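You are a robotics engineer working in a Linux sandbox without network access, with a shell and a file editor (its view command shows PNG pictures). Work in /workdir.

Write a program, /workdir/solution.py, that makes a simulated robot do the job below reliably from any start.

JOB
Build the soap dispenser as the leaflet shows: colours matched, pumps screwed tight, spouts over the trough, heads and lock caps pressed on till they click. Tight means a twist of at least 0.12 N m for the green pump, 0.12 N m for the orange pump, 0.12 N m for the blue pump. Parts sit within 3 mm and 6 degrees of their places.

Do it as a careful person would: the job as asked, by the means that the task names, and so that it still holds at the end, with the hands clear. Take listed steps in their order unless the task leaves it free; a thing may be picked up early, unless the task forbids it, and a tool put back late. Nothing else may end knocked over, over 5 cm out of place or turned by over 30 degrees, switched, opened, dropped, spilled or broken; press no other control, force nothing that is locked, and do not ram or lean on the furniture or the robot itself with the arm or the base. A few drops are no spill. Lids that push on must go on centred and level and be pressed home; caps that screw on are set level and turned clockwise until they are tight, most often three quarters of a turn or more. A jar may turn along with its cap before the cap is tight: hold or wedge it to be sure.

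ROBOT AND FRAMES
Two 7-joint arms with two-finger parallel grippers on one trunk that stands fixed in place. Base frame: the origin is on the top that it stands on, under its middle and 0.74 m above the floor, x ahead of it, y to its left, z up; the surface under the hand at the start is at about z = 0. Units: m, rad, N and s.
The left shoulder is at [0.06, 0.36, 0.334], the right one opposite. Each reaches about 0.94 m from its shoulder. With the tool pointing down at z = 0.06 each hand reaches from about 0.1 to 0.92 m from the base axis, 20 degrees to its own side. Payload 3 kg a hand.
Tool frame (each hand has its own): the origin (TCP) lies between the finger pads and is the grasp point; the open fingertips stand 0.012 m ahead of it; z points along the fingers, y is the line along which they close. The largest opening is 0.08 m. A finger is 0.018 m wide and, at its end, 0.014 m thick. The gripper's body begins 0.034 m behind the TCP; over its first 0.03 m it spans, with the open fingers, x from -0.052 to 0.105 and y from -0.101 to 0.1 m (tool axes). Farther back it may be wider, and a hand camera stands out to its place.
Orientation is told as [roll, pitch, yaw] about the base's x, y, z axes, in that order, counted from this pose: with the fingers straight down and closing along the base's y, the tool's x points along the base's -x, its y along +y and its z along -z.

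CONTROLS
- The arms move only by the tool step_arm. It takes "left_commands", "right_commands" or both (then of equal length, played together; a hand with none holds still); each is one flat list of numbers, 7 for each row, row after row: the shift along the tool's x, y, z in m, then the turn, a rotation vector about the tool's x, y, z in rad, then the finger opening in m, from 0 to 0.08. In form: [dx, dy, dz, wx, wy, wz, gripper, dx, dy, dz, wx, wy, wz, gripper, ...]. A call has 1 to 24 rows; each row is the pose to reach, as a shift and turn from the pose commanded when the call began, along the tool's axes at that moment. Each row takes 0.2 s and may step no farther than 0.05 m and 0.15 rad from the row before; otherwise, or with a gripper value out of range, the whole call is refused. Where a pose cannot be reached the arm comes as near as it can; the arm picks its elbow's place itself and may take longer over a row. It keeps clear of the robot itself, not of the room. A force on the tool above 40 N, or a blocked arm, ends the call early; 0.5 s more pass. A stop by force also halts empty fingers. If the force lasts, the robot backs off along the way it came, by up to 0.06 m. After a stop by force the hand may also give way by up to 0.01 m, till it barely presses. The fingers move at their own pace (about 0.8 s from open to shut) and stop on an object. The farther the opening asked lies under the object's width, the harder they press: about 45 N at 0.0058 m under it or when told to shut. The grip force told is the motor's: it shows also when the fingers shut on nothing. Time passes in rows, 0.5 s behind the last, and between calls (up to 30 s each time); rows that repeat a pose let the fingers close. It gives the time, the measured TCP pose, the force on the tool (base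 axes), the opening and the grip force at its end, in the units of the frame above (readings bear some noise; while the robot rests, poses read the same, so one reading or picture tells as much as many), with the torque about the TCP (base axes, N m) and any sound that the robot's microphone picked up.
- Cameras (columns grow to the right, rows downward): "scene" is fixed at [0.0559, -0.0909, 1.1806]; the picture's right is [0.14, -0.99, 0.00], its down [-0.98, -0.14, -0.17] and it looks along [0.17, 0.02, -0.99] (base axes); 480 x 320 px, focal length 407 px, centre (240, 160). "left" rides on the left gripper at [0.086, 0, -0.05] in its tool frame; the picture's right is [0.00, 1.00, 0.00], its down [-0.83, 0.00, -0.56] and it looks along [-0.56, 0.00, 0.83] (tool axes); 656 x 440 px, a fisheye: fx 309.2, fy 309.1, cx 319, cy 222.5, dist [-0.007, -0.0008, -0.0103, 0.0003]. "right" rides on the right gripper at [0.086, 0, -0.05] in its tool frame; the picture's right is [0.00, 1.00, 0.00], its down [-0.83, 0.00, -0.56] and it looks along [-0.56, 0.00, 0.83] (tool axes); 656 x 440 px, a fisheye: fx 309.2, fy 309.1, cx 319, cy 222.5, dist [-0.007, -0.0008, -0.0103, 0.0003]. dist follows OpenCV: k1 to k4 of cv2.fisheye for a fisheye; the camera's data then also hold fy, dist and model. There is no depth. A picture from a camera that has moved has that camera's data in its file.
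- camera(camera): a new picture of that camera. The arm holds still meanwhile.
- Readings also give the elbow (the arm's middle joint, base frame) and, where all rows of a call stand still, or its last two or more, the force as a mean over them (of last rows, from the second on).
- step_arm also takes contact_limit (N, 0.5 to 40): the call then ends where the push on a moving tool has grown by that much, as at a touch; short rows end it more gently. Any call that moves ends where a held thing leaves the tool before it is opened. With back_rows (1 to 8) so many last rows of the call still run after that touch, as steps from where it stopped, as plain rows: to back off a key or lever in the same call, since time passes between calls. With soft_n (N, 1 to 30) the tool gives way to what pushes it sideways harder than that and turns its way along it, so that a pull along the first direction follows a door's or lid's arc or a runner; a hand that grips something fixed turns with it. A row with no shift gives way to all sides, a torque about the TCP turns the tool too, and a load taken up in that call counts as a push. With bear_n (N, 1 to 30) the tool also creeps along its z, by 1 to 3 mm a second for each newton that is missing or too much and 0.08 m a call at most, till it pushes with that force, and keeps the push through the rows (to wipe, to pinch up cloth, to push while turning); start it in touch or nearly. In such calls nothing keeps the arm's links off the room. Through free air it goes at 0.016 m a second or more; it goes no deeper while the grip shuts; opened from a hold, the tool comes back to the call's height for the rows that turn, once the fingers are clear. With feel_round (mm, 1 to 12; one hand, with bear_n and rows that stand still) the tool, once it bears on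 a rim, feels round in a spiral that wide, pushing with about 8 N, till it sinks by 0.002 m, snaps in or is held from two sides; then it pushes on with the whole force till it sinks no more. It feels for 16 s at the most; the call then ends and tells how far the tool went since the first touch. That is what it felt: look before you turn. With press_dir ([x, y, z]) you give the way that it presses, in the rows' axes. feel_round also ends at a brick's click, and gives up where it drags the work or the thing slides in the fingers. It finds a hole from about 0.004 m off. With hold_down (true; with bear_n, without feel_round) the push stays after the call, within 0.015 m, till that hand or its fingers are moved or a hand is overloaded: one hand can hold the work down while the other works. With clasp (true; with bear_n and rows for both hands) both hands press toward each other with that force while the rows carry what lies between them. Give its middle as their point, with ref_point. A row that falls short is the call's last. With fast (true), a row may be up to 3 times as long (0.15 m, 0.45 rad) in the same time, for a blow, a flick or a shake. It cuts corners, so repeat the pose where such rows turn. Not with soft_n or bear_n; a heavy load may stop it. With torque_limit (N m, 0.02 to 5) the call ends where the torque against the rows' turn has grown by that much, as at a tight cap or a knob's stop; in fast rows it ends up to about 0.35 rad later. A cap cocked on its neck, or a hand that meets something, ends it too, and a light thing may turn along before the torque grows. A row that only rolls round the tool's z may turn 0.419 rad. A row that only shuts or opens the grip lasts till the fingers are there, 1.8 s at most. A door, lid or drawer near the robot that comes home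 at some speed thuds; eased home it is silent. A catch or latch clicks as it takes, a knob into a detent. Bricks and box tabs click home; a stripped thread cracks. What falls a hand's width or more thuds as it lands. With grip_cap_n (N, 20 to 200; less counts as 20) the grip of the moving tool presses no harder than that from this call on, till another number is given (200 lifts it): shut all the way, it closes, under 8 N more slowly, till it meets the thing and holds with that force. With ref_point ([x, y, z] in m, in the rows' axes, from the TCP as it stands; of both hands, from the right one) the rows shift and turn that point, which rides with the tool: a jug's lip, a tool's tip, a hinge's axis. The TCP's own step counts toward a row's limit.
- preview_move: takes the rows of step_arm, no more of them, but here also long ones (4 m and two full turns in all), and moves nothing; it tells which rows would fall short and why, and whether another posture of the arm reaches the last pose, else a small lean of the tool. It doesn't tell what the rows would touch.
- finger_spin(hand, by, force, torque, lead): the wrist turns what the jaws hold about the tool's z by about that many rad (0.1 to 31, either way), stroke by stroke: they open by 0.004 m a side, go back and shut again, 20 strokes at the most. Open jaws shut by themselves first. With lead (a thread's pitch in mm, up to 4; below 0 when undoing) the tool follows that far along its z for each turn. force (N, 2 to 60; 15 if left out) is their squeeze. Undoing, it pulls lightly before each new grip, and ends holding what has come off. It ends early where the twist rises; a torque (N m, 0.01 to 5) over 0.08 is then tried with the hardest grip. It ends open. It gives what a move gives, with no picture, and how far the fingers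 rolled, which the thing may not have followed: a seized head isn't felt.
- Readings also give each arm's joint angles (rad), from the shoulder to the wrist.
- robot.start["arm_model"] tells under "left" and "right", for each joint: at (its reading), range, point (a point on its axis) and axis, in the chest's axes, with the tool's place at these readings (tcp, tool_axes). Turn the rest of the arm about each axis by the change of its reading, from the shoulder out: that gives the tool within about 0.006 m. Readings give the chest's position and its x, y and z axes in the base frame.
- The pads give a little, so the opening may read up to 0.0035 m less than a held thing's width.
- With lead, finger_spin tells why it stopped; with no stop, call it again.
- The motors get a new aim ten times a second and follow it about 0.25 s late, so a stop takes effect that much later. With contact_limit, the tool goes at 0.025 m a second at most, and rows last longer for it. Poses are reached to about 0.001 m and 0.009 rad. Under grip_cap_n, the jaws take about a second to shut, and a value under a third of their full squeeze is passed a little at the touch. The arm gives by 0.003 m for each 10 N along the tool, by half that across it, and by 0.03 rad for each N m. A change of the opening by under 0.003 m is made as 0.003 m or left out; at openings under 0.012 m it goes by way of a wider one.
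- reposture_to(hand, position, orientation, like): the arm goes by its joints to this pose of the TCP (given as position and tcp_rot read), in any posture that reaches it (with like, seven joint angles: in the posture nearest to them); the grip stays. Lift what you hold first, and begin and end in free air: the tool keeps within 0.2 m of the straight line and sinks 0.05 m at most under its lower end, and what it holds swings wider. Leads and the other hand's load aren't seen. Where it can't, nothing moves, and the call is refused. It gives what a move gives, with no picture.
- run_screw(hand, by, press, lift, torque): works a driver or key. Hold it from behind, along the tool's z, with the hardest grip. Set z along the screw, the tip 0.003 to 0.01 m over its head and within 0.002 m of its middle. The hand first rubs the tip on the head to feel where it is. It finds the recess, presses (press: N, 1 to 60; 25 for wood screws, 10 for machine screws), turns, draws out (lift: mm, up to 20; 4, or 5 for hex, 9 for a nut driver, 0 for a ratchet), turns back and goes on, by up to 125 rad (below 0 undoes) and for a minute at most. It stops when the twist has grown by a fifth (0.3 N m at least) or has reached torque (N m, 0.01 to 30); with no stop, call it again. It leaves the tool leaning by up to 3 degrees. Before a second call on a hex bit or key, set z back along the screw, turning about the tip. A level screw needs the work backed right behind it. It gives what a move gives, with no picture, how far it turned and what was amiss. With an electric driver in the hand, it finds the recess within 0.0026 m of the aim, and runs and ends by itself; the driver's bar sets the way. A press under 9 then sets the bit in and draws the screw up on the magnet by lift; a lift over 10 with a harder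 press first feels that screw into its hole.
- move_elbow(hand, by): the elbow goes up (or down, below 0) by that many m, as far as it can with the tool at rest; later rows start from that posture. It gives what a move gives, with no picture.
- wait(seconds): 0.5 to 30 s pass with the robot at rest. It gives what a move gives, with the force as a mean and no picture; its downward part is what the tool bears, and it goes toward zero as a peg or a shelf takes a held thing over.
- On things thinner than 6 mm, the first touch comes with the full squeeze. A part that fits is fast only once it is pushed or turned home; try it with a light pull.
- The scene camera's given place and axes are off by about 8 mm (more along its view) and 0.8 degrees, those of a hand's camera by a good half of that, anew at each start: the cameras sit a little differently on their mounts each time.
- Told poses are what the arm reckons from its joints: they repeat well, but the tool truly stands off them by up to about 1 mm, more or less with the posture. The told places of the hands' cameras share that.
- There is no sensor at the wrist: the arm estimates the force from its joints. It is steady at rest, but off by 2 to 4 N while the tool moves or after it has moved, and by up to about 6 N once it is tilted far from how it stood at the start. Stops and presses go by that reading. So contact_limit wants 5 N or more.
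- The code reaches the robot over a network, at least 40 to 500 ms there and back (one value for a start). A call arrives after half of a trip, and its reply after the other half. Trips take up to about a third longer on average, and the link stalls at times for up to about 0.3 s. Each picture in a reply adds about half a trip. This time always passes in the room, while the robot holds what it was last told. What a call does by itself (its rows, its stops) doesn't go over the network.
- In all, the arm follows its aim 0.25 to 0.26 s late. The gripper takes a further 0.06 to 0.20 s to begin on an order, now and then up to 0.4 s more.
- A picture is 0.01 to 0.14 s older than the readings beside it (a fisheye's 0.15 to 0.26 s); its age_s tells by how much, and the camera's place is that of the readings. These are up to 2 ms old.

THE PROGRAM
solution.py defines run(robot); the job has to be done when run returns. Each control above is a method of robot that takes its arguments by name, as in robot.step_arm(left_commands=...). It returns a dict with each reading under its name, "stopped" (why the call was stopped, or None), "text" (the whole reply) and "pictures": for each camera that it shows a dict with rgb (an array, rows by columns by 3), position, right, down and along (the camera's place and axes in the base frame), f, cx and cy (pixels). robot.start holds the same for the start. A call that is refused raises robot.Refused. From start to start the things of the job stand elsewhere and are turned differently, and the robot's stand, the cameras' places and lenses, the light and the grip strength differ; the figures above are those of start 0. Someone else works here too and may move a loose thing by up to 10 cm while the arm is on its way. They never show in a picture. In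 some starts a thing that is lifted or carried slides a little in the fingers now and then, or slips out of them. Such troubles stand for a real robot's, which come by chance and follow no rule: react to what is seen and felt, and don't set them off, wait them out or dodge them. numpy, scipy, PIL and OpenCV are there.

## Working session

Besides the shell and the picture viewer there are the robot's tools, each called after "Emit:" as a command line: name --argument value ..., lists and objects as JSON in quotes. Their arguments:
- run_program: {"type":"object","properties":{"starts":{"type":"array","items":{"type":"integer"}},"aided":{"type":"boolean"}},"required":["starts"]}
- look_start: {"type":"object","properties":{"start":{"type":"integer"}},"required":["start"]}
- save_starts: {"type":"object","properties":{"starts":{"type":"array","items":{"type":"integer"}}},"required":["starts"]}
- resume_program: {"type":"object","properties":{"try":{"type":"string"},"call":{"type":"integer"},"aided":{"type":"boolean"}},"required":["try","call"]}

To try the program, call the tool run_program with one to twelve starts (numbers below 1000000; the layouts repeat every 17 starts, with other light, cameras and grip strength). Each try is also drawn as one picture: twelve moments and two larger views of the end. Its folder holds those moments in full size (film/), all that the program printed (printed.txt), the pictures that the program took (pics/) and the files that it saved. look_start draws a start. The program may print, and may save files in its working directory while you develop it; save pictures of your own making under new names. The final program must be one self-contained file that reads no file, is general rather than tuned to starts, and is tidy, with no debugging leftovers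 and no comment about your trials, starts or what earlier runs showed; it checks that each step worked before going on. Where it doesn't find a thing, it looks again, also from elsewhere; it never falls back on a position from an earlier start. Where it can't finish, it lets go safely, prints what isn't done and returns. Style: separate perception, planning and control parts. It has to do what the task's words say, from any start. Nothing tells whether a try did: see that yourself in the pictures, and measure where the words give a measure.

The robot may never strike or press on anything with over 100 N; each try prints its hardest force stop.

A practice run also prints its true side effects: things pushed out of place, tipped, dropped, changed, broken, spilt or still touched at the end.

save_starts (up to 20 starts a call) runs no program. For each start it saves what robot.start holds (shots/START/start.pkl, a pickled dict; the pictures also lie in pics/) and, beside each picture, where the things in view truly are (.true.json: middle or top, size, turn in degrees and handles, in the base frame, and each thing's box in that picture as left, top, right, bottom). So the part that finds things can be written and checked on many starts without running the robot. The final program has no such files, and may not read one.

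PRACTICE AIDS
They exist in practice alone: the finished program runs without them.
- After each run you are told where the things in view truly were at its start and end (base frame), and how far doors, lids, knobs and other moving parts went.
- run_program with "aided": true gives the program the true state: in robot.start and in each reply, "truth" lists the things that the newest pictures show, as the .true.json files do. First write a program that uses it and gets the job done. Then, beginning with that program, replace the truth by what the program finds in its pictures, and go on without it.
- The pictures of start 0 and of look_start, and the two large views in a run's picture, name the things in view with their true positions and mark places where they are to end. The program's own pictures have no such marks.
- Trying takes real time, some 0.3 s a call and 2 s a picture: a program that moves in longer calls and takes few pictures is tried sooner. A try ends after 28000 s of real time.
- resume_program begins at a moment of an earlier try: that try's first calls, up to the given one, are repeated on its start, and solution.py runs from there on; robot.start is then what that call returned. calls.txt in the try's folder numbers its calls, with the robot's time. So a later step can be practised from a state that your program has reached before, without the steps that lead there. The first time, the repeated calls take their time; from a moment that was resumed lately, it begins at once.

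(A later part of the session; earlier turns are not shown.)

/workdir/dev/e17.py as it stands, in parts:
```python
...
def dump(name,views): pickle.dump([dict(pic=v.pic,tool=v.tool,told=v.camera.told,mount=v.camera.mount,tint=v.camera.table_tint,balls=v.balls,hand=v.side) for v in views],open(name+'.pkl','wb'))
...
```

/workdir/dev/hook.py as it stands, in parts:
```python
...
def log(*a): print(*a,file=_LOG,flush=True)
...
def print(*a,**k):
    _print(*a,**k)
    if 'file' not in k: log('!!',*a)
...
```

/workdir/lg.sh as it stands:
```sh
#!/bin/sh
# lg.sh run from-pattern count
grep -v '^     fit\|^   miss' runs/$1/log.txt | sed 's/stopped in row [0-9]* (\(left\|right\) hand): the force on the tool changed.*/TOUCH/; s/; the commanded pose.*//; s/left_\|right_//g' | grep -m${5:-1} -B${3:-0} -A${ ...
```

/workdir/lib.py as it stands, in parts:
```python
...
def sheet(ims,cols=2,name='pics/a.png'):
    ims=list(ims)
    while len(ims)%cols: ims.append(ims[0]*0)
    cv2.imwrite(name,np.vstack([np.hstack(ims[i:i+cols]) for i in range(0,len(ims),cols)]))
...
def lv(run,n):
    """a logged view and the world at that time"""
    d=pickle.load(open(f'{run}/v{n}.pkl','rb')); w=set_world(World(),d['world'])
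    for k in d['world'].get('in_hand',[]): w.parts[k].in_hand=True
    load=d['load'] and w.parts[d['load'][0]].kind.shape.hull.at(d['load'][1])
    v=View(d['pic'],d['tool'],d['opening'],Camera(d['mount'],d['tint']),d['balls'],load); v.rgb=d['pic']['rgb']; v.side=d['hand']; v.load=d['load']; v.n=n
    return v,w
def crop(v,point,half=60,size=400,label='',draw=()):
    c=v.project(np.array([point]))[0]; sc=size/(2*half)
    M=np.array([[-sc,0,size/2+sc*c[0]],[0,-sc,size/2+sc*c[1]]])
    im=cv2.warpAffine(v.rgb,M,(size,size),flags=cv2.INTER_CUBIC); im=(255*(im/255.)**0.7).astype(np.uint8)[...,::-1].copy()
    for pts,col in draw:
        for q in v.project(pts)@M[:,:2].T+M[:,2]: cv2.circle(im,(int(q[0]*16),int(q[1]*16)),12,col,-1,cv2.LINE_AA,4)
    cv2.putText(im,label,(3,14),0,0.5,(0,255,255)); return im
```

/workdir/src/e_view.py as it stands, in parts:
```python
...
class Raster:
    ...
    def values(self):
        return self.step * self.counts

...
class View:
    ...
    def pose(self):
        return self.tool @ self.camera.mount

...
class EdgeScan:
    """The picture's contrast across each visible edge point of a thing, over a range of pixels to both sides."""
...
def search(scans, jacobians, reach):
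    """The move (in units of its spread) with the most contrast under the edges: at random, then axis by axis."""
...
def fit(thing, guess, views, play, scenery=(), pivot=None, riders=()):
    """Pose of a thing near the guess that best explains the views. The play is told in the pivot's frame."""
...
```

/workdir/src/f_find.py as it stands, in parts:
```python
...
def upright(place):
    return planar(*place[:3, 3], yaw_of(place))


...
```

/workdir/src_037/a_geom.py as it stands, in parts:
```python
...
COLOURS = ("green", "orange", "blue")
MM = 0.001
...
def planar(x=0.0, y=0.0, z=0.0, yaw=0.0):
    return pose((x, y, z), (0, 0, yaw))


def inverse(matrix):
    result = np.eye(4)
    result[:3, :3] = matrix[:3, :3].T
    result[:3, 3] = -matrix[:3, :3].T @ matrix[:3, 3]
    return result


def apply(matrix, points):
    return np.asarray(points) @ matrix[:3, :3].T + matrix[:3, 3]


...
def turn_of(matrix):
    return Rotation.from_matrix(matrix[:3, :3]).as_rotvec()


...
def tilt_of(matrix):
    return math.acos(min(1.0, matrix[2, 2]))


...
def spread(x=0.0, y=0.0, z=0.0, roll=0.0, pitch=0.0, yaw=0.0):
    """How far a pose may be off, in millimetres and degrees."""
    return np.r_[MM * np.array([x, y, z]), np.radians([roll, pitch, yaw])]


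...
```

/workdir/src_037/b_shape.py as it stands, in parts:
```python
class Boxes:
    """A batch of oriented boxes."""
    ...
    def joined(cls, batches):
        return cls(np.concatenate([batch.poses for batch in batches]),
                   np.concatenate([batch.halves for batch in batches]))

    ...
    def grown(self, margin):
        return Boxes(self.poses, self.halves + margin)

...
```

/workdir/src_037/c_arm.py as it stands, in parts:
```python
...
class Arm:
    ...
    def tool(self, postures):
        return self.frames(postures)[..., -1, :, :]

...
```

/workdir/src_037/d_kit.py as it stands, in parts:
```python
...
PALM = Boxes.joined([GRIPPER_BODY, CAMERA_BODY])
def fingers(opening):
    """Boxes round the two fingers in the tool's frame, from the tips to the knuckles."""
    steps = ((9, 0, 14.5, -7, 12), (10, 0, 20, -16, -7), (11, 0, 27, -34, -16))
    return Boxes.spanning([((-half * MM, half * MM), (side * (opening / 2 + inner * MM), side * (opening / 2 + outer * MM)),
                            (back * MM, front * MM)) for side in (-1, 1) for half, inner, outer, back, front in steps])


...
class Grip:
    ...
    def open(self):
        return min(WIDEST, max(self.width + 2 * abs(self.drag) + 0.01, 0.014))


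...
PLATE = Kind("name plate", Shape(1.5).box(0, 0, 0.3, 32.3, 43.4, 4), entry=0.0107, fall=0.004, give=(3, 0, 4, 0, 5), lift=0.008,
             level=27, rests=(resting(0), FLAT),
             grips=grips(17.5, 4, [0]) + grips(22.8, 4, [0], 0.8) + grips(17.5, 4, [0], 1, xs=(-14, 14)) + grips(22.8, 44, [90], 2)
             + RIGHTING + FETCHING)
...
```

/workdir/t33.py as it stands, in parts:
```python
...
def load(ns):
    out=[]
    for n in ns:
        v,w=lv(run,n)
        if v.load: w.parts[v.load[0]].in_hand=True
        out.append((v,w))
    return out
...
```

```bash
cd /workdir && cat > t81.py <<'EOF'
from lib import *
D=pickle.load(open('inhand.pkl','rb'))
def tr(run,n,k):
    d=pickle.load(open(f'{run}/v{n}.pkl','rb')); return [t for t in d['truth'] if t['name']==f'{COLOURS[k]} name plate']
ims=[]; C=[]
for run,ns,k in D:
    if k>2: continue
    v0,w=lv(run,ns[0]); held=v0.load[1]
    if abs(held[1,1])<0.9: continue
    for n in ns:
        v,w=lv(run,n); t=tr(run,n,k)
        if not t: continue
        t=t[0]; P=v.tool@held; e=(np.array(t['centre'])-apply(P,(0,0,.016)))@P[:3,:3]*1000
        if abs(t['tilt']-np.degrees(tilt_of(P)))>60 or tilt_of(P)>0.1: continue
        C.append((run,n,k,held,e,t['tilt'],t['foot_top_z']))
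        if (t['tilt']>2 or np.abs(e).max()>2.5):
            print(run[5:],n,e.round(1),t['tilt'],np.round(np.degrees(turn_of(held))))
            if len(ims)<12 and n==ns[-1]:
                pts=PLATE.shape.points
                ims.append(crop(v,apply(P,(0,0,0.02)),90,400,f'{run[5:]} {n} {e.round(0)} {t["tilt"]}',[(apply(P,pts[::3]),(0,0,255))]))
sheet(ims,4); pickle.dump(C,open('inhand2.pkl','wb')); print(len(C))
EOF
python t81.py
```

```text
031_start38 75 [ 2.8  0.2 -1.6] 4 [  -0. -180.   -0.]
031_start39 66 [ 2.9 -0.2 -1.3] 0 [  -0. -180.   -0.]
031_start39 67 [ 3.  -0.2 -1.1] 3 [  -0. -180.   -0.]
031_start39 114 [ 2.4 -0.7 -4.9] 0 [  -0. -180.   -0.]
031_start39 115 [ 3.  -0.1 -5.1] 1 [  -0. -180.   -0.]
037_start53 48 [7.9 0.3 0.1] 0 [  -0. -180.   -0.]
037_start53 49 [ 7.   0.3 -0.2] 5 [  -0. -180.   -0.]
037_start55 56 [ 1.2 -0.1  0.3] 3 [  -0. -168.   -0.]
037_start58 47 [-0.9  0.3 -3.7] 0 [  0. 168.   0.]
037_start58 48 [-0.4  0.2 -3. ] 1 [  0. 168.   0.]
037_start59 38 [0.1 0.2 0.3] 5 [  -0. -180.   -0.]
037_start60 312 [ 3.6  0.1 -1.4] 0 [  -0. -156.   -0.]
037_start60 313 [ 3.5 -0.2 -1.9] 0 [  -0. -156.   -0.]
037_start60 317 [3.1 0.4 0.1] 0 [  -0. -156.   -0.]
037_start60 318 [3.6 0.3 0.5] 4 [  -0. -156.   -0.]
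037_start61 48 [-0.2 -0.3  0.7] 3 [  -0. -168.   -0.]
037_start61 53 [0.5 0.5 0.3] 3 [  -0. -156.   -0.]
70
```

View /workdir/pics/a.png

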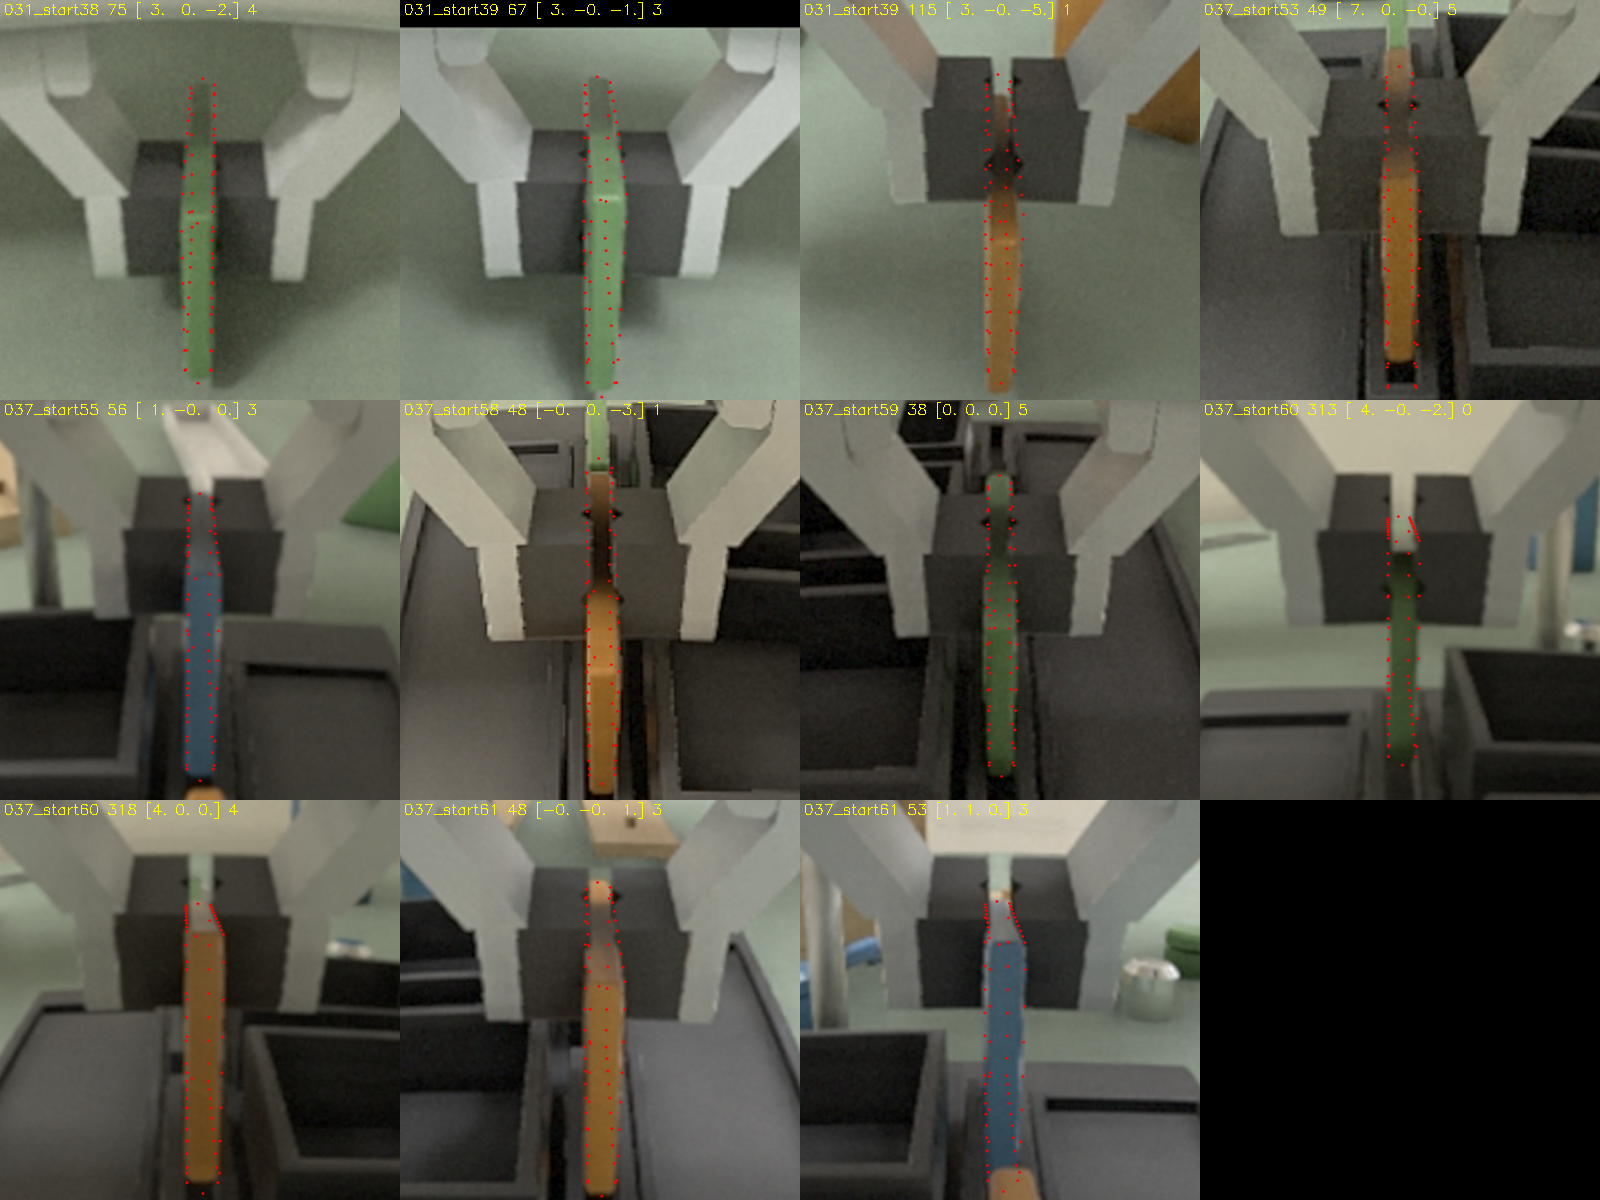

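```bash
cd /workdir && cat > t82.py <<'EOF'
from lib import *
C=pickle.load(open('inhand2.pkl','rb'))
def est(w,part,held,view,give,gain,far,nm=2):
    if far: view.hand=Boxes.joined([fingers(0.0085).grown(1.5*MM),PALM[:1]])
    else: view.hand=Boxes.joined([fingers(0.003).grown(1.5*MM),PALM[:1]])
    pivot = upright(view.tool @ planar(yaw=math.pi / 2)) @ planar(yaw=math.pi / 2)
    place, give, blur = view.tool @ held, spread(*give), spread(0.5, 0.4, 0.4, 0.4, 0.6, 0.6)
    steady, slid = (fit(part, place, [view], play, w.things, pivot) for play in (blur, np.maximum(blur, give)))
    scan = EdgeScan(part, steady.pose, view, w.things, 2)
    moves = np.sum(scan.pull * (apply(slid.pose @ inverse(steady.pose), scan.points) - scan.points), 1)
    f = slid if slid.support > steady.support + gain and np.sum(np.abs(moves) > 3) > nm else steady
    move = inverse(pivot) @ f.pose @ inverse(place) @ pivot
    move = pose(*np.split(np.r_[move[:3, 3], turn_of(move)] * (give > 0), 2))
    return pivot @ move @ inverse(pivot) @ place, f is slid
VAR={'cur':((3,0,4,0,5),0.08,0),'far':((3,0,4,0,5),0.08,1),'far0':((3,0,4,0,5),0.02,1),'farR2':((3,0,3,0,1.5),0.08,1),'R2':((3,0,3,0,1.5),0.08,0),'farR2g':((3,0,3,0,1.5),0.15,1)}
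R={k:[] for k in ['none',*VAR]}
for run,n,k,held,e,tilt,_ in C:
    v,w=lv(run,n); P=v.tool@held; c=apply(P,(0,0,.016))+P[:3,:3]@e/1000
    R['none'].append((e[0],e[2],tilt,0)); line=f'{run[9:]} {n} true {e[0]:.1f} {e[2]:.1f} {tilt}'
    for name,a in VAR.items():
        Q,s=est(w,w.parts[k],held,v,*a); d=(c-apply(Q,(0,0,.016)))@P[:3,:3]*1000; R[name].append((d[0],d[2],tilt-np.degrees(tilt_of(Q)),s))
        line+=f' | {d[0]:4.1f} {d[2]:4.1f} {np.degrees(tilt_of(Q)):2.0f}{"*" if s else " "}'
    if max(abs(r[-1][0]) for r in R.values())>2: print(line)
for k,r in R.items():
    r=np.abs(np.array(r)); print(k,r.mean(0).round(2),(r[:,0]>2).sum(),(r[:,0]>3).sum(),(r[:,2]>4).sum())
EOF
python t82.py
```

```text
start38 74 true 1.8 -1.3 0 |  1.5 -2.1  4* |  1.4 -2.0  4* |  1.4 -2.0  4* |  2.8 -0.7  0* |  2.8 -0.7  0* |  1.7 -1.3  0 
start38 75 true 2.8 -1.6 4 |  4.2 -4.1  1* |  4.1 -4.1  1* |  4.1 -4.1  1* |  6.1 -2.3  5* |  5.6 -2.4  4* |  6.1 -2.3  5*
start39 66 true 2.9 -1.3 0 |  1.7 -1.8  2* |  1.5 -1.5  2* |  1.5 -1.5  2* |  0.5 -0.4  1* |  0.7 -0.5  1* |  2.9 -1.2  0 
start39 67 true 3.0 -1.1 3 |  2.3 -2.0  0* |  2.1 -1.8  0* |  2.1 -1.8  0* |  3.0 -1.1  2  |  3.0 -1.1  2  |  3.0 -1.1  2 
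start39 114 true 2.4 -4.9 0 |  0.4 -0.1  1* |  0.3  0.1  1* |  0.3  0.1  1* |  0.2  0.2  1* |  0.4  0.1  1* |  0.2  0.2  1*
start39 115 true 3.0 -5.1 1 |  1.8 -1.2  1* |  1.0 -0.2  0* |  1.0 -0.2  0* |  1.4 -0.5  0* |  1.7 -0.9  0* |  1.4 -0.5  0*
start51 61 true 0.8 0.1 0 |  3.8 -2.5  2* |  3.6 -2.2  4* |  3.6 -2.2  4* |  0.6 -0.0  0  |  0.6 -0.1  0  |  0.6 -0.0  0 
start53 48 true 7.9 0.1 0 |  1.7 -2.2  5* |  2.0 -2.4  4* |  2.0 -2.4  4* |  1.8 -2.0  0* |  1.9 -2.2  0* |  1.8 -2.0  0*
start53 49 true 7.0 -0.2 5 |  3.6 -5.0  2* |  3.5 -4.8  2* |  3.5 -4.8  2* |  3.7 -4.9  5* |  3.7 -4.8  5* |  3.7 -4.9  5*
start54 64 true 0.4 -0.3 0 |  2.3 -3.2  0* |  0.2 -0.5  0  |  0.2 -0.5  0  |  0.2 -0.5  0  |  2.0 -2.9  0* |  0.2 -0.5  0 
start54 70 true 0.6 -0.0 0 |  2.7 -3.3  1* |  0.6 -0.0  0  |  2.2 -2.8  1* |  0.6 -0.0  0  |  2.0 -2.4  0* |  0.6 -0.0  0 
start55 45 true 2.1 0.3 0 |  2.0  0.4  0  |  2.2  0.5  0  |  2.2  0.5  0  |  2.2  0.5  0  |  2.0  0.4  0  |  2.2  0.5  0 
start55 51 true 0.5 0.2 0 |  0.5  0.2  0  |  4.9 -1.3  3* |  4.9 -1.3  3* |  0.5  0.2  0  |  0.5  0.2  0  |  0.5  0.2  0 
start55 55 true 1.0 0.4 0 | -2.8  1.4  3* | -2.5  1.2  3* | -2.5  1.2  3* | -1.6  0.9  0* |  0.8  0.3  0  | -1.6  0.9  0*
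start55 56 true 1.2 0.3 3 |  5.1 -3.1  7* |  5.3 -3.1  7* |  5.3 -3.1  7* |  1.0  0.2  3  |  1.0  0.2  3  |  1.0  0.2  3 
start59 37 true 0.3 0.4 0 |  4.1 -4.4  4* |  2.9 -2.6  6* |  2.9 -2.6  6* |  0.4  0.4  0  |  2.9 -3.0  0* |  0.4  0.4  0 
start60 312 true 3.6 -1.4 0 |  3.3 -1.6  0  |  0.5 -1.2  3* |  0.5 -1.2  3* |  3.4 -1.6  0  |  3.3 -1.6  0  |  3.4 -1.6  0 
start60 313 true 3.5 -1.9 0 |  3.3 -2.0  0  |  3.3 -2.0  0  |  3.3 -2.0  0  |  3.3 -2.0  0  |  3.3 -2.0  0  |  3.3 -2.0  0 
start60 317 true 3.1 0.1 0 | -1.7 -0.4  4* | -1.5 -0.3  3* | -1.5 -0.3  3* | -0.5 -0.2  0* | -0.4 -0.2  0* | -0.5 -0.2  0*
start60 318 true 3.6 0.5 4 |  5.5 -1.9  5* |  5.0 -1.8  5* |  5.0 -1.8  5* |  4.7 -1.8  4* |  4.7 -1.7  4* |  4.7 -1.8  4*
start60 323 true 1.0 -0.3 0 |  0.8 -0.5  0  |  0.8 -0.5  0  |  4.7 -3.4  3* |  0.8 -0.5  0  |  0.8 -0.5  0  |  0.8 -0.5  0 
start60 332 true 0.4 0.4 0 |  0.5  0.5  0  |  0.5  0.5  0  |  2.2 -1.9  2* |  0.5  0.5  0  |  0.5  0.5  0  |  0.5  0.5  0 
start60 333 true 0.8 0.2 0 |  0.8  0.3  0  |  4.0 -4.0  4* |  4.0 -4.0  4* |  0.8  0.2  0  |  0.8  0.3  0  |  0.8  0.2  0 
start61 47 true -0.1 0.3 0 | -3.6  2.5  3* | -0.4  0.2  0  | -3.5  2.3  4* | -0.4  0.2  0  | -0.5  0.1  0  | -0.4  0.2  0 
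none [1.14 0.61 0.46 0.  ] 12 7 2
cur [1.2  0.93 0.93 0.34] 13 9 3
far [1.15 0.84 0.99 0.31] 12 8 3
far0 [1.27 1.07 1.25 0.44] 16 10 3
farR2 [0.94 0.55 0.24 0.19] 8 5 0
R2 [1.   0.72 0.28 0.27] 9 5 0
farR2g [0.96 0.57 0.23 0.16] 8 5 0
```

```bash
cd /workdir && sed -i "s/^VAR=.*/VAR={'R0':((3,0,3,0,0),0.08,0),'farR0':((3,0,3,0,0),0.08,1),'far03':((3,0,3,0,0),0.03,1),'far15':((3,0,3,0,0),0.15,1),'far4':((4,0,4,0,0),0.08,1),'farn1':((3,0,3,0,0),0.05,1,1)}/" t82.py && python t82.py; python - <<'EOF'
import glob,re
from collections import Counter
C=Counter()
for f in sorted(glob.glob('/workdir/runs/03[1-9]_start*/log.txt')):
    first=False
    for l in open(f):
        m=re.search(r'take (.*?) (left|right) grip(#-?\d+)',l)
        if m: cur=m[1].split()[-1]; g=m[3]; first=True
        m=re.search(r'hand v(\d+) before T\[(.*?)\] yaw(\S+) tilt(\d+)/(\d+)',l)
        if m and first:
            first=False; e=[float(x) for x in m[2].split(',')]; dt=int(m[4])-int(m[5])
            C[cur]+=1
            if abs(dt)>1 or max(map(abs,e))>2.5: print(f[14:-8],cur,g,'v'+m[1],e,m[3],m[4],m[5])
print(C)
EOF
```

```text
start38 74 true 1.8 -1.3 0 |  2.9 -0.7  0* |  2.8 -0.6  0* |  2.8 -0.6  0* |  1.7 -1.3  0  |  3.1 -0.8  0* |  2.8 -0.6  0*
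start38 75 true 2.8 -1.6 4 |  6.1 -2.6  4* |  6.0 -2.4  4* |  6.0 -2.4  4* |  2.7 -1.7  4  |  6.7 -2.9  4* |  6.0 -2.4  4*
start39 66 true 2.9 -1.3 0 |  2.9 -1.3  0  |  2.9 -1.2  0  |  2.9 -1.2  0  |  2.9 -1.2  0  | -0.1  0.4  0* |  2.9 -1.2  0 
start39 67 true 3.0 -1.1 3 |  3.0 -1.1  2  |  3.0 -1.1  2  |  3.0 -1.1  2  |  3.0 -1.1  2  |  0.0  0.6  2* |  3.0 -1.1  2 
start39 114 true 2.4 -4.9 0 |  0.2  0.6  0* |  0.1  0.7  0* |  0.1  0.7  0* |  0.1  0.7  0* | -0.7  1.6  0* |  0.1  0.7  0*
start39 115 true 3.0 -5.1 1 |  1.6 -0.2  1* |  1.1  0.2  1* |  1.1  0.2  1* |  1.1  0.2  1* |  0.3  1.0  1* |  1.1  0.2  1*
start53 48 true 7.9 0.1 0 |  2.1 -2.4  0* |  2.0 -2.2  0* |  2.0 -2.2  0* |  2.0 -2.2  0* |  1.0 -1.1  0* |  2.0 -2.2  0*
start53 49 true 7.0 -0.2 5 |  4.0 -5.2  5* |  3.8 -5.0  5* |  3.8 -5.0  5* |  3.8 -5.0  5* |  7.0 -0.2  5  |  3.8 -5.0  5*
start54 64 true 0.4 -0.3 0 |  2.1 -3.0  0* |  0.2 -0.5  0  |  0.2 -0.5  0  |  0.2 -0.5  0  |  0.2 -0.5  0  |  0.2 -0.5  0 
start55 45 true 2.1 0.3 0 |  2.0  0.4  0  |  2.3  0.5  0  |  2.3  0.5  0  |  2.3  0.5  0  |  2.3  0.5  0  |  0.5  3.5  0*
start55 51 true 0.5 0.2 0 |  2.0 -2.3  0* |  0.5  0.2  0  |  0.5  0.2  0  |  0.5  0.2  0  |  0.5  0.2  0  |  3.9 -2.1  0*
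start55 55 true 1.0 0.4 0 |  0.8  0.3  0  |  0.8  0.3  0  |  0.8  0.3  0  |  0.8  0.3  0  | -3.5  2.5  0* |  0.8  0.3  0 
start55 56 true 1.2 0.3 3 |  1.0  0.2  3  |  2.0 -1.2  3* |  2.0 -1.2  3* |  1.0  0.2  3  |  5.4 -3.9  3* |  2.0 -1.2  3*
start59 37 true 0.3 0.4 0 |  2.9 -3.0  0* |  0.3  0.4  0  |  0.3  0.4  0  |  0.3  0.4  0  |  0.3  0.4  0  |  0.3  0.4  0 
start60 312 true 3.6 -1.4 0 |  3.4 -1.6  0  |  3.4 -1.6  0  |  3.4 -1.6  0  |  3.4 -1.6  0  | -0.7  0.2  0* |  3.4 -1.6  0 
start60 313 true 3.5 -1.9 0 |  3.4 -2.0  0  |  3.4 -2.0  0  |  3.4 -2.0  0  |  3.4 -2.0  0  |  3.4 -2.0  0  |  3.4 -2.0  0 
start60 317 true 3.1 0.1 0 | -0.5 -0.1  0* | -0.6 -0.1  0* | -0.6 -0.1  0* | -0.6 -0.1  0* | -2.9  1.1  0* | -0.6 -0.1  0*
start60 318 true 3.6 0.5 4 |  4.7 -1.8  4* |  4.7 -1.8  4* |  4.7 -1.8  4* |  4.7 -1.8  4* |  5.3 -2.1  4* |  4.7 -1.8  4*
start60 323 true 1.0 -0.3 0 |  0.8 -0.5  0  |  0.8 -0.5  0  |  0.8 -0.5  0  |  0.8 -0.5  0  |  5.5 -4.7  0* |  0.8 -0.5  0 
start60 333 true 0.8 0.2 0 |  5.8 -3.1  0* |  0.9  0.2  0  |  5.7 -3.0  0* |  0.9  0.2  0  |  0.9  0.2  0  |  5.7 -3.0  0*
none [1.14 0.61 0.46 0.  ] 12 7 2
R0 [1.18 0.78 0.17 0.24] 13 6 0
farR0 [0.98 0.68 0.17 0.19] 10 5 0
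far03 [1.06 0.72 0.17 0.21] 11 6 0
far15 [0.91 0.56 0.17 0.13] 9 4 0
far4 [1.11 0.72 0.17 0.26] 10 8 0
farn1 [1.05 0.83 0.17 0.26] 11 7 0
031_start39 plate #-1 v66 [2.9, -0.2, -1.3] 0.0 0 0
031_start39 trough #-1 v82 [1.2, -0.6, -4.9] -0.0 0 0
031_start39 head #7 v98 [-2.8, -2.0, -1.8] -6.8 1 0
031_start39 plate #-1 v114 [2.4, -0.7, -4.9] -0.0 0 0
031_start44 trough #-1 v69 [-0.6, -0.1, -6.6] -0.0 0 0
033_start47 plate #45 v73 [0.3, -1.8, -0.6] 0.0 3 0
033_start47 plate #46 v106 [0.4, 2.0, -0.8] 0.1 177 0
033_start47 plate #3 v111 [-0.6, 0.1, 0.8] -0.2 180 0
033_start47 bar #63 v177 [0.2, -0.2, -2.5] -0.1 2 0
033_start48 cap #2 v104 [-365.6, 2.3, -153.2] 0.0 0 0
033_start48 head #56 v146 [-0.1, -4.0, -0.5] -3.7 8 0
037_start51 bottle #3 v80 [2.0, 0.1, -1.1] -0.1 2 0
037_start51 bottle #0 v85 [2.4, 0.2, -3.6] -0.2 0 0
037_start53 plate #0 v48 [7.9, 0.3, 0.1] -0.3 0 0
037_start53 cap #0 v102 [-148.9, -208.2, -154.7] 0.0 0 0
037_start55 bar #81 v80 [0.3, 1.1, -2.1] -0.7 3 0
037_start55 cap #2 v113 [-12.5, -168.0, -154.8] 0.0 0 0
037_start57 bar #63 v47 [0.3, -0.0, -2.1] 0.2 3 0
037_start57 cap #25 v118 [-117.3, -108.5, -134.5] 0.0 0 0
037_start57 cap #3 v123 [46.6, 87.1, -151.2] 0.0 0 0
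037_start58 plate #1 v47 [-0.9, 0.3, -3.7] 0.3 0 0
037_start58 plate #45 v72 [0.4, -2.0, -1.5] -0.8 2 0
037_start58 bottle #13 v92 [1.7, 0.2, 0.2] -0.1 3 0
037_start58 cap #4 v108 [-174.9, 288.3, -150.8] 0.0 0 0
037_start58 head #12 v158 [-3.4, -0.6, 0.6] -8.0 1 0
037_start60 plate #45 v271 [0.1, -1.5, 0.2] -0.2 88 90
037_start60 plate #22 v312 [3.6, 0.1, -1.4] 0.1 0 0
037_start60 plate #4 v317 [3.1, 0.4, 0.1] 0.3 0 0
037_start60 bar #10 v523 [0.8, 0.2, -3.3] 0.6 0 0
037_start60 cap #1 v550 [-182.4, 173.1, -134.9] 0.0 0 0
037_start61 cap #0 v83 [307.1, -92.2, -155.9] 0.0 0 0
037_start62 cap #0 v218 [109.2, -166.7, -155.0] 0.0 0 0
037_start62 head #3 v252 [-0.1, 0.0, -3.1] -1.4 10 0
Counter({'plate': 84, 'bottle': 34, 'head': 24, 'pump': 21, 'bar': 19, 'cap': 19, 'trough': 12})
```

```bash
cd /workdir && W=190 ./lg.sh 037_start62 'take orange pump head' 0 75 1
```

```text
== t=2503.8 cpu=334 take orange pump head left grip#3 0.6+0.9+0.1 
   REFUSED left from [-1.033, 0.485, -0.04, -1.731, -0.059, 2.104, 0.206] to [-1.264, 0.944, -0.092, -1.058, 0.046, 1.937, 0.294] other [0.01, -0.55, -0.01, -1.75, -0.0, 1.2, 0.79] it found 
   REFUSED left from [-1.126, 0.721, -0.096, -1.386, 0.016, 2.013, 0.24] to [-1.264, 0.944, -0.092, -1.058, 0.046, 1.937, 0.294] other [0.01, -0.55, -0.01, -1.75, -0.0, 1.2, 0.79] it found n
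       orange pump head True T[-2.5, -0.5, 0.8] yaw4.3 tilt24/20
       orange pump head True T[-2.8, -0.2, -3.2] yaw5.0 tilt24/23
   took True w=0.0218
   hand v252 before T[-0.1, 0.0, -3.1] yaw-1.4 tilt10/0 after T[0.0, 0.0, -7.2] yaw-1.1 tilt10/0 d=[-0.0 -0.0 4.1|-0.0 0.0 -0.3]
       stand True T[-0.5, -0.1, 0.5] yaw0.3 tilt0/0
   hand v253 before T[0.2, -0.6, -7.0] yaw-0.6 tilt10/0 after T[0.2, -0.6, -7.1] yaw-0.4 tilt10/0 d=[-0.0 0.0 0.1|0.0 -0.0 -0.1]
       stand True T[-0.5, -0.4, 0.5] yaw0.4 tilt0/0
       orange pump True T[-0.0, 0.2, 0.3] yaw0.0 tilt0/0
     t=2559.5 z=156.4 F=[ 0.9  1.1 -1. ] Tz=0.16 w=0.0218  TOUCH
   touch [-0.6 -0.4 14.9|0.1 -0.2 -0.1] short=0
     t=2568.2 z=155.1 F=[ 0.2  5.2 -0.1] Tz=0.10 w=0.0216  stopped in row 5 (left hand): it sank and bears again, or is held from two sides
!! orange pump head: it does not go into its seat
== t=2568.2 recover False
   seek True [335.1 -43.9 0.0|-0.0 -0.0 -90.2] T[-0.9, -0.1, 0.5] yaw0.2 tilt0/0
   recovered t=2589.4 cpu=338
   hand v257 before T[0.4, 0.1, -9.1] yaw0.5 tilt4/0 after T[0.4, 0.1, -9.1] yaw0.4 tilt4/0 d=[0.0 0.0 -0.0|0.0 -0.0 0.1]
       stand True T[-0.7, -0.4, 0.5] yaw0.3 tilt0/0
   hand v258 before T[-0.1, 0.0, -8.9] yaw0.4 tilt4/0 after T[-0.1, 0.0, -8.9] yaw0.4 tilt4/0 d=[-0.0 -0.0 -0.0|-0.0 0.0 -0.0]
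       stand True T[-0.7, 0.0, 0.5] yaw0.3 tilt0/0
       orange pump False T[-1.2, -1.0, -0.7] yaw0.0 tilt0/0
     t=2610.5 z=153.3 F=[ 1.6 -0.1 -7.1] Tz=0.04 w=0.0216 snap TOUCH
   touch [-0.7 -1.3 11.8|-0.0 0.2 0.0] short=0
!! orange pump head: it does not go into its seat
== t=2645.1 recover False
     t=2646.8 z=191.2 F=[-0.1  2.9 -3. ] Tz=0.03 w=0.0216 pop 
   seek True [335.5 -43.5 0.0|-0.0 -0.0 -90.3] T[-0.5, -0.5, 0.5] yaw0.3 tilt0/0
   recovered t=2661.5 cpu=340
   hand v262 before T[0.2, 1.1, -10.9] yaw1.5 tilt1/0 after T[0.1, 1.1, -10.9] yaw1.0 tilt1/0 d=[0.0 0.0 -0.0|0.0 0.0 0.5]
       stand True T[-0.6, -0.2, 0.5] yaw0.3 tilt0/0
     t=2675.6 z=162.3 F=[ 1.8  2.5 -2. ] Tz=0.16 w=0.0216  TOUCH
   hand v263 before T[0.6, 1.3, -10.7] yaw0.5 tilt0/0 after T[0.6, 1.3, -10.7] yaw0.6 tilt0/0 d=[-0.0 -0.0 -0.0|-0.0 -0.0 -0.1]
       stand True T[-0.4, -0.2, 0.5] yaw0.3 tilt0/0
       orange pump True T[-0.2, 0.4, 0.3] yaw0.0 tilt0/0
     t=2685.3 z=156.0 F=[-0.7  2.  -3.6] Tz=0.08 w=0.0216  TOUCH
   touch [-0.7 -1.1 14.4|-0.0 -0.1 0.1] short=0
     t=2698.6 z=152.4 F=[ 0.   1.4 -2.3] Tz=0.08 w=0.0216 snap stopped in row 5 (left hand): it sank and bears again, or is held from two sides
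!! orange pump head: it does not go into its seat
== t=2716.1 recover True
     t=2717.8 z=194.1 F=[ 0.8  2.2 -2.9] Tz=0.02 w=0.0216 pop 
   seek True [335.3 -43.6 0.0|-0.0 -0.0 -90.3] T[-0.6, -0.4, 0.5] yaw0.3 tilt0/0
   REFUSED left from [-0.979, 0.56, -0.157, -1.663, 0.038, 2.22, 2.049] to [-1.299, 0.872, -0.03, -1.197, -0.024, 2.071, 0.387] other [0.01, -0.55, -0.01, -1.75, -0.0, 1.2, 0.79] it found no
   REFUSED left from [-1.124, 0.717, -0.112, -1.429, 0.019, 2.145, 1.214] to [-1.299, 0.872, -0.03, -1.197, -0.024, 2.071, 0.387] other [0.01, -0.55, -0.01, -1.75, -0.0, 1.2, 0.79] it found 
   hand v267 before T[1.2, 0.8, -10.2] yaw1.9 tilt22/23 after T[1.1, 0.8, -10.0] yaw1.3 tilt22/23 d=[-0.1 -0.1 -0.2|0.0 0.2 0.6]
   hand v268 before T[1.1, 0.9, -10.3] yaw0.8 tilt22/23 after T[1.0, 0.9, -10.3] yaw0.4 tilt22/23 d=[-0.0 -0.0 -0.0|0.0 0.1 0.3]
     t=2765.6 z=26.8 F=[0.5 0.8 1.2] Tz=-0.17 w=0.0216  TOUCH
       orange pump head True T[1.5, 6.0, -3.9] yaw-1.3 tilt0/23
locate 12 14 doubt [] moved ['orange pump head[246.8 -386.0 0.0|-0.0 -0.0 -139.0]']
   recovered t=2845.0 cpu=350
== t=2845.0 cpu=354 take orange pump head left grip#18 0.6+0.9+0.1 
   REFUSED left from [-0.607, 0.185, -0.087, -1.436, 0.077, 1.615, 0.514] to [-1.222, 0.922, -0.166, -1.119, 0.147, 2.03, 0.252] other [0.0, -0.55, 0.0, -1.75, 0.0, 1.2, 0.79] it found no wa
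   REFUSED left from [-0.906, 0.552, -0.138, -1.283, 0.119, 1.83, 0.378] to [-1.222, 0.922, -0.166, -1.119, 0.147, 2.03, 0.252] other [0.0, -0.55, 0.0, -1.75, 0.0, 1.2, 0.79] it found no way
       orange pump head True T[-0.0, 1.3, 0.0] yaw-0.9 tilt0/0
       orange pump head True T[0.2, 1.4, 0.0] yaw0.0 tilt0/0
   took True w=0.0221
   hand v286 before T[0.1, 0.9, -0.3] yaw0.2 tilt0/0 after T[0.2, 0.9, -0.3] yaw0.5 tilt0/0 d=[0.0 -0.0 -0.0|-0.0 0.0 -0.2]
       stand True T[-0.6, 0.3, 0.5] yaw0.3 tilt0/0
   hand v287 before T[0.1, 1.1, 0.4] yaw0.5 tilt0/0 after T[0.0, 1.1, 0.4] yaw0.2 tilt0/0 d=[-0.0 0.0 -0.0|0.0 -0.0 0.3]
       stand True T[-0.3, 0.2, 0.5] yaw0.4 tilt0/0
       orange pump True T[-0.1, -0.3, 0.3] yaw0.0 tilt0/0
     t=2908.8 z=152.2 F=[ 0.7  1.3 -0.9] Tz=-0.04 w=0.0221  TOUCH
   touch [-0.1 -0.2 3.6|-0.2 0.1 -0.1] short=0
     t=2910.7 z=147.5 F=[-3.5  3.3 15.1] Tz=-0.11 w=0.0221 snap 
   seated [0.5 0.4 -1.1|-0.1 0.0 -0.2] fast=True
== t=2918.7 cpu=359 take blue pump head left grip#13 0.6+0.5+0.2 
       blue pump head True T[-0.1, -1.4, 0.0] yaw0.9 tilt0/0
       blue pump head True T[-0.4, -1.5, 0.0] yaw-0.0 tilt0/0
   took True w=0.0221
   hand v291 before T[0.3, -1.1, -0.2] yaw0.1 tilt0/0 after T[0.3, -1.1, -0.3] yaw0.1 tilt0/0 d=[0.0 0.0 0.1|0.0 -0.0 -0.0]
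       stand True T[-0.4, -0.8, 0.5] yaw0.4 tilt0/0
   hand v292 before T[0.2, -1.2, -0.5] yaw0.1 tilt0/0 after T[0.2, -1.2, -0.5] yaw0.1 tilt0/0 d=[0.0 0.0 0.0|0.0 -0.0 -0.0]
       stand True T[-0.3, -0.9, 0.5] yaw0.4 tilt0/0
       blue pump True T[1.0, 0.3, 0.3] yaw0.0 tilt0/0
     t=2963.2 z=148.4 F=[ 0.1  1.  -3.9] Tz=0.09 w=0.0221  TOUCH
```

```bash
cd /workdir && W=190 ./lg.sh 037_start62 'take green name plate' 0 70 1 | grep -v REFUSED
```

```text
== t=1129.4 cpu=239 take green name plate right grip#2 0.3+0.4+0.3 
       green name plate True T[0.6, 0.2, 0.0] yaw-0.8 tilt0/0
       green name plate True T[0.6, -0.1, 0.0] yaw0.3 tilt0/0
   took True w=0.0031
   hand v161 before T[0.5, -0.2, -0.3] yaw0.4 tilt0/0 after T[0.4, -0.2, -0.3] yaw0.4 tilt0/0 d=[0.0 -0.0 0.0|-0.0 0.0 0.0]
       stand True T[-0.6, 0.5, 0.5] yaw0.4 tilt0/0
   hand v162 before T[0.6, 0.1, 0.3] yaw0.5 tilt0/0 after T[0.4, 0.1, 0.1] yaw0.5 tilt0/0 d=[0.2 -0.0 0.2|-0.0 0.1 0.0]
       stand True T[-0.3, 0.7, 0.5] yaw0.4 tilt0/0
   touch [0.1 0.0 3.6|-0.1 0.1 0.0] short=0.004
   seated [0.1 0.0 3.6|-0.1 0.1 0.0] fast=False
   inseat v163 green name plate True [-0.1 -0.2 -0.1|-0.5 -0.5 0.1] 0.75/100 T[1.2, 0.3, -0.2] yaw0.4 tilt0/0
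== t=1193.1 cpu=245 take orange name plate right grip#28 1.3+1.1+0.2 
       orange name plate True T[-0.1, 0.0, 0.0] yaw-0.4 tilt0/0
       orange name plate True T[-0.1, 0.3, 0.0] yaw0.6 tilt0/0
   took True w=0.0031
   hand v166 before T[0.3, -0.3, 0.0] yaw0.3 tilt0/0 after T[0.2, -0.3, 0.2] yaw0.3 tilt0/0 d=[0.3 -0.0 -0.2|-0.0 -0.4 0.0]
       stand True T[-0.2, 0.2, 0.5] yaw0.4 tilt0/0
   hand v167 before T[0.3, -0.1, 0.1] yaw0.3 tilt0/0 after T[0.4, -0.1, 0.0] yaw0.3 tilt0/0 d=[-0.1 0.0 0.1|0.0 0.0 -0.0]
       stand True T[-0.0, 0.3, 0.5] yaw0.4 tilt0/0
   touch [0.1 -0.3 4.0|-0.3 0.3 0.1] short=0.004
   seated [0.1 -0.3 4.0|-0.3 0.3 0.1] fast=False
   inseat v168 orange name plate True [-0.0 0.0 1.0|-1.3 -1.1 -0.1] 0.64/70 T[-0.0, 0.2, -0.2] yaw0.4 tilt0/0
== t=1247.0 cpu=252 take blue name plate left grip#38 2.3+1.6+0.2 
       blue name plate True T[-0.3, -0.1, 0.0] yaw1.0 tilt0/0
       blue name plate True T[-0.2, -0.0, 0.0] yaw0.9 tilt0/0
   took True w=0.0432
   hand v171 before T[0.2, 0.1, -0.1] yaw0.3 tilt0/0 after T[0.2, -0.6, 0.2] yaw0.3 tilt0/1 d=[0.0 1.1 -0.3|1.3 -0.0 0.0]
       stand True T[0.1, 0.4, 0.5] yaw0.2 tilt0/0
   hand v172 before T[-0.7, -0.1, 0.2] yaw0.3 tilt1/0 after T[-0.7, -0.3, 0.5] yaw0.3 tilt1/1 d=[-0.0 0.4 -0.3|0.6 -0.0 -0.0]
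       stand True T[0.3, 0.6, 0.5] yaw0.2 tilt0/0
     t=1311.5 z=56.0 F=[-0.8  1.4  2.5] Tz=0.10 w=0.0432  TOUCH
   touch [0.3 0.3 9.0|-0.0 -0.2 -0.1] short=0
     t=1315.0 z=46.1 F=[0.7 3.1 2.2] Tz=-0.05 w=0.0432  stopped in row 5 (left hand): it sank and bears again, or is held from two sides
   seated [0.6 1.2 -0.9|0.1 -0.1 -0.2] fast=False
   inseat v173 blue name plate True [0.7 0.2 1.7|-0.3 -0.2 0.0] 0.99/100 T[0.3, 1.4, -0.2] yaw0.2 tilt5/0
== t=1322.9 cpu=260 take trough right grip#9 0.0+0.5+0.3 
       trough True T[-0.4, 0.2, 0.5] yaw-0.1 tilt0/0
   ** v175 drip trough [0.127 0.101 0.009] -> [0.156 0.044 0.009] yaw 90.0->91.0 tilt 0
!! trough: the trough is not where it was
== t=1350.8 recover False
locate 11 14 doubt [] moved ['trough[156.2 44.0 0.0|0.0 0.0 90.3]']
   recovered t=1436.8 cpu=273
== t=1436.8 cpu=280 take trough right grip#27 1.0+0.4+0.2 
       trough True T[0.0, -0.7, 0.5] yaw0.6 tilt0/0
       trough True T[0.2, -0.6, 0.5] yaw0.6 tilt0/0
   took True w=0.0024
   hand v192 before T[0.3, -0.3, 0.7] yaw0.4 tilt0/0 after T[0.2, -0.0, 0.6] yaw0.7 tilt0/0 d=[0.1 -0.3 0.2|0.0 -0.1 -0.3]
       stand True T[-1.0, -3.1, 0.5] yaw2.4 tilt0/0
   hand v193 before T[-0.1, 0.7, 0.1] yaw0.2 tilt1/0 after T[-0.1, 0.8, -0.1] yaw0.2 tilt1/0 d=[0.0 -0.0 0.2|0.0 -0.0 -0.0]
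       stand True T[0.1, 0.2, 0.5] yaw0.5 tilt0/0
     t=1510.2 z=26.5 F=[ 0.9  0.8 -0.5] Tz=0.02 w=0.0024  TOUCH
   touch [-0.2 0.0 -0.4|-0.1 -0.1 -0.0] short=0
   seated [-0.2 0.0 -0.4|-0.1 -0.1 -0.0] fast=False
   inseat v194 trough True [0.1 -0.2 0.5|-0.2 -0.2 0.2] 0.94/202 T[-0.6, 0.8, 0.3] yaw0.5 tilt0/0
== t=1518.4 cpu=284 take green bottle left grip#0 0.0+0.2+0.1 
       green bottle True T[-0.6, -0.2, 0.0] yaw-0.6 tilt0/0
       green bottle True T[-0.6, -0.2, 0.0] yaw-0.4 tilt0/0
   took True w=0.0454
   hand v197 before T[-0.4, -0.5, 0.2] yaw-0.4 tilt0/0 after T[-0.4, -0.5, 0.8] yaw-0.4 tilt0/0 d=[0.0 0.0 -0.6|-0.0 -0.0 -0.0]
       stand True T[0.5, -0.3, 0.5] yaw0.3 tilt0/0
   hand v198 before T[-0.4, -0.4, 0.6] yaw-0.9 tilt0/0 after T[-0.4, -0.4, 0.8] yaw-0.9 tilt0/0 d=[-0.0 0.0 -0.3|-0.0 -0.0 0.0]
       stand True T[0.4, 0.2, 0.5] yaw0.3 tilt0/0
     t=1570.0 z=92.8 F=[ 0.8  0.5 -0.1] Tz=0.14 w=0.0454  TOUCH
   touch [0.8 0.2 -0.9|-0.2 -0.1 0.3] short=0
   seated [0.8 0.2 -0.9|-0.2 -0.1 0.3] fast=False
   inseat v199 green bottle True [-0.2 1.1 1.0|0.2 -0.1 -0.1] 0.66/240 T[0.2, 0.0, -0.2] yaw-0.7 tilt0/0
== t=1578.1 cpu=288 take orange bottle right grip#0 0.0+0.1+0.2 
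       orange bottle True T[0.4, -0.4, 0.0] yaw-1.9 tilt0/0
       orange bottle True T[0.3, -0.6, 0.0] yaw-1.8 tilt0/0
   took True w=0.0456
   hand v202 before T[-0.7, -0.3, -0.5] yaw-1.6 tilt0/0 after T[-0.7, -0.3, 0.4] yaw-1.6 tilt0/0 d=[0.0 -0.0 -0.9|0.0 -0.0 -0.0]
```

```bash
cd /workdir && W=170 ./lg.sh 037_start62 'take lock bar' 0 70 1 | grep -v REFUSED
```

```text
== t=167.0 cpu=67 take lock bar left grip#-1 5.0+0.5+0.2 RELAY [580.0 345.0 0.0|-0.0 -0.0 -135.0]
       lock bar True T[-0.2, 0.7, 0.0] yaw-0.2 tilt0/0
       lock bar True T[0.0, 0.6, 0.0] yaw-0.1 tilt0/0
     t=214.9 z=31.3 F=[2.6 1.3 2.9] Tz=0.05 w=0.0799  TOUCH
!! green name plate: something is in the way
== t=214.9 recover False
locate 2 14 doubt [] moved []
   recovered t=271.5 cpu=79
== t=271.5 cpu=84 take lock bar left grip#-1 5.3+0.5+0.1 RELAY [580.0 545.0 0.0|0.0 0.0 135.0]
       lock bar True T[-0.3, 0.1, 0.0] yaw-0.2 tilt0/0
       lock bar True T[-0.1, 0.2, 0.0] yaw-0.1 tilt0/0
     t=305.7 z=31.6 F=[0.9 1.3 0.9] Tz=0.08 w=0.0799  TOUCH
!! green name plate: something is in the way
== t=305.7 recover False
locate 3 14 doubt ['orange bottle'] moved []
locate 4 16 doubt ['orange bottle'] moved []
   fallen orange bottle [341.0 188.1 0.0|0.0 0.0 16.8] 0.38/1191 askew=False T[-0.1, -0.1, 0.0] yaw1.2 tilt0/0
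locate 5 20 doubt ['orange bottle'] moved []
   recovered t=445.2 cpu=140
== t=445.2 cpu=146 take lock bar left grip#-1 5.0+0.6+0.2 RELAY [580.0 345.0 0.0|-0.0 -0.0 -135.0]
       lock bar True T[-0.1, 0.4, 0.0] yaw-0.3 tilt0/0
       lock bar True T[0.1, 0.4, 0.0] yaw-0.2 tilt0/0
     t=496.0 z=31.1 F=[0.7 1.2 1.2] Tz=0.01 w=0.0799  TOUCH
!! green name plate: something is in the way
== t=496.0 recover True
locate 6 14 doubt [] moved []
   recovered t=570.9 cpu=159
== t=570.9 cpu=164 take lock bar left grip#-1 5.3+0.4+0.2 RELAY [580.0 345.0 0.0|0.0 0.0 45.0]
       lock bar True T[-0.5, 1.0, 0.0] yaw-0.3 tilt0/0
       lock bar True T[-0.5, 0.8, 0.0] yaw-0.3 tilt0/0
     t=616.2 z=31.9 F=[ 0.5  2.3 -0.8] Tz=0.06 w=0.0799  TOUCH
!! green name plate: something is in the way
== t=616.2 recover False
locate 7 14 doubt [] moved []
   recovered t=689.9 cpu=177
== t=689.9 cpu=182 take lock bar left grip#-1 5.3+0.5+0.2 RELAY [580.0 345.0 0.0|-0.0 -0.0 -135.0]
       lock bar True T[-0.2, 0.3, 0.0] yaw-0.4 tilt0/0
       lock bar True T[0.0, 0.2, 0.0] yaw-0.3 tilt0/0
     t=728.8 z=31.6 F=[-0.7  2.2  0.8] Tz=-0.03 w=0.0799  TOUCH
!! green name plate: something is in the way
== t=728.8 recover False
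locate 8 14 doubt [] moved []
   recovered t=798.1 cpu=193
== t=798.1 cpu=198 take lock bar left grip#-1 5.3+0.5+0.2 RELAY [580.0 345.0 0.0|0.0 0.0 45.0]
       lock bar True T[-0.8, 0.3, 0.0] yaw0.6 tilt0/0
       lock bar True T[-0.7, 0.4, 0.0] yaw0.6 tilt0/0
     t=837.4 z=31.9 F=[1.7 1.7 0.8] Tz=0.14 w=0.0799  TOUCH
!! green name plate: something is in the way
== t=837.4 recover True
locate 9 14 doubt [] moved []
   recovered t=911.8 cpu=211
== t=911.8 cpu=215 take lock bar left grip#-1 5.3+0.5+0.1 RELAY [580.0 265.0 0.0|0.0 0.0 90.0]
       lock bar True T[-0.8, 0.5, 0.0] yaw0.7 tilt0/0
       lock bar True T[-0.7, 0.7, 0.0] yaw0.7 tilt0/0
!! green name plate: the fingers missed it
== t=965.2 recover False
   ** v139 lock bar [ 0.461 -0.058  0.015] -> [ 0.465 -0.055  0.015] yaw -86.0->-86.0 tilt 0
locate 10 14 doubt [] moved []
   recovered t=1041.5 cpu=229
== t=1041.5 cpu=234 take lock bar left grip#-1 5.3+0.6+0.3 RELAY [580.0 345.0 0.0|-0.0 -0.0 -135.0]
       lock bar True T[-0.7, -0.4, 0.0] yaw-0.1 tilt0/0
       lock bar True T[-0.5, -0.4, 0.0] yaw-0.1 tilt0/0
   took True w=0.0451
   hand v155 before T[-1.8, -0.3, -0.0] yaw6.3 tilt0/0 after T[-9.3, -0.6, 5.5] yaw6.0 tilt0/15 d=[9.3 0.7 -2.9|1.7 -14.7 0.6]
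   hand v156 before T[-8.6, -0.2, 4.9] yaw5.8 tilt14/0 after T[-8.4, -0.5, 4.4] yaw6.1 tilt14/1 d=[-0.3 0.2 0.4|-0.1 1.2 -0.3]
   hand v157 before T[-9.4, -1.1, -1.0] yaw6.2 tilt6/0 after T[-8.9, -0.7, -1.7] yaw5.8 tilt6/1 d=[-0.5 -0.3 0.6|-0.1 0.8 0.3]
       lock bar True T[-0.5, -0.6, 0.0] yaw0.1 tilt0/0
== t=1129.4 cpu=239 take green name plate right grip#2 0.3+0.4+0.3 
       green name plate True T[0.6, 0.2, 0.0] yaw-0.8 tilt0/0
       green name plate True T[0.6, -0.1, 0.0] yaw0.3 tilt0/0
   took True w=0.0031
```

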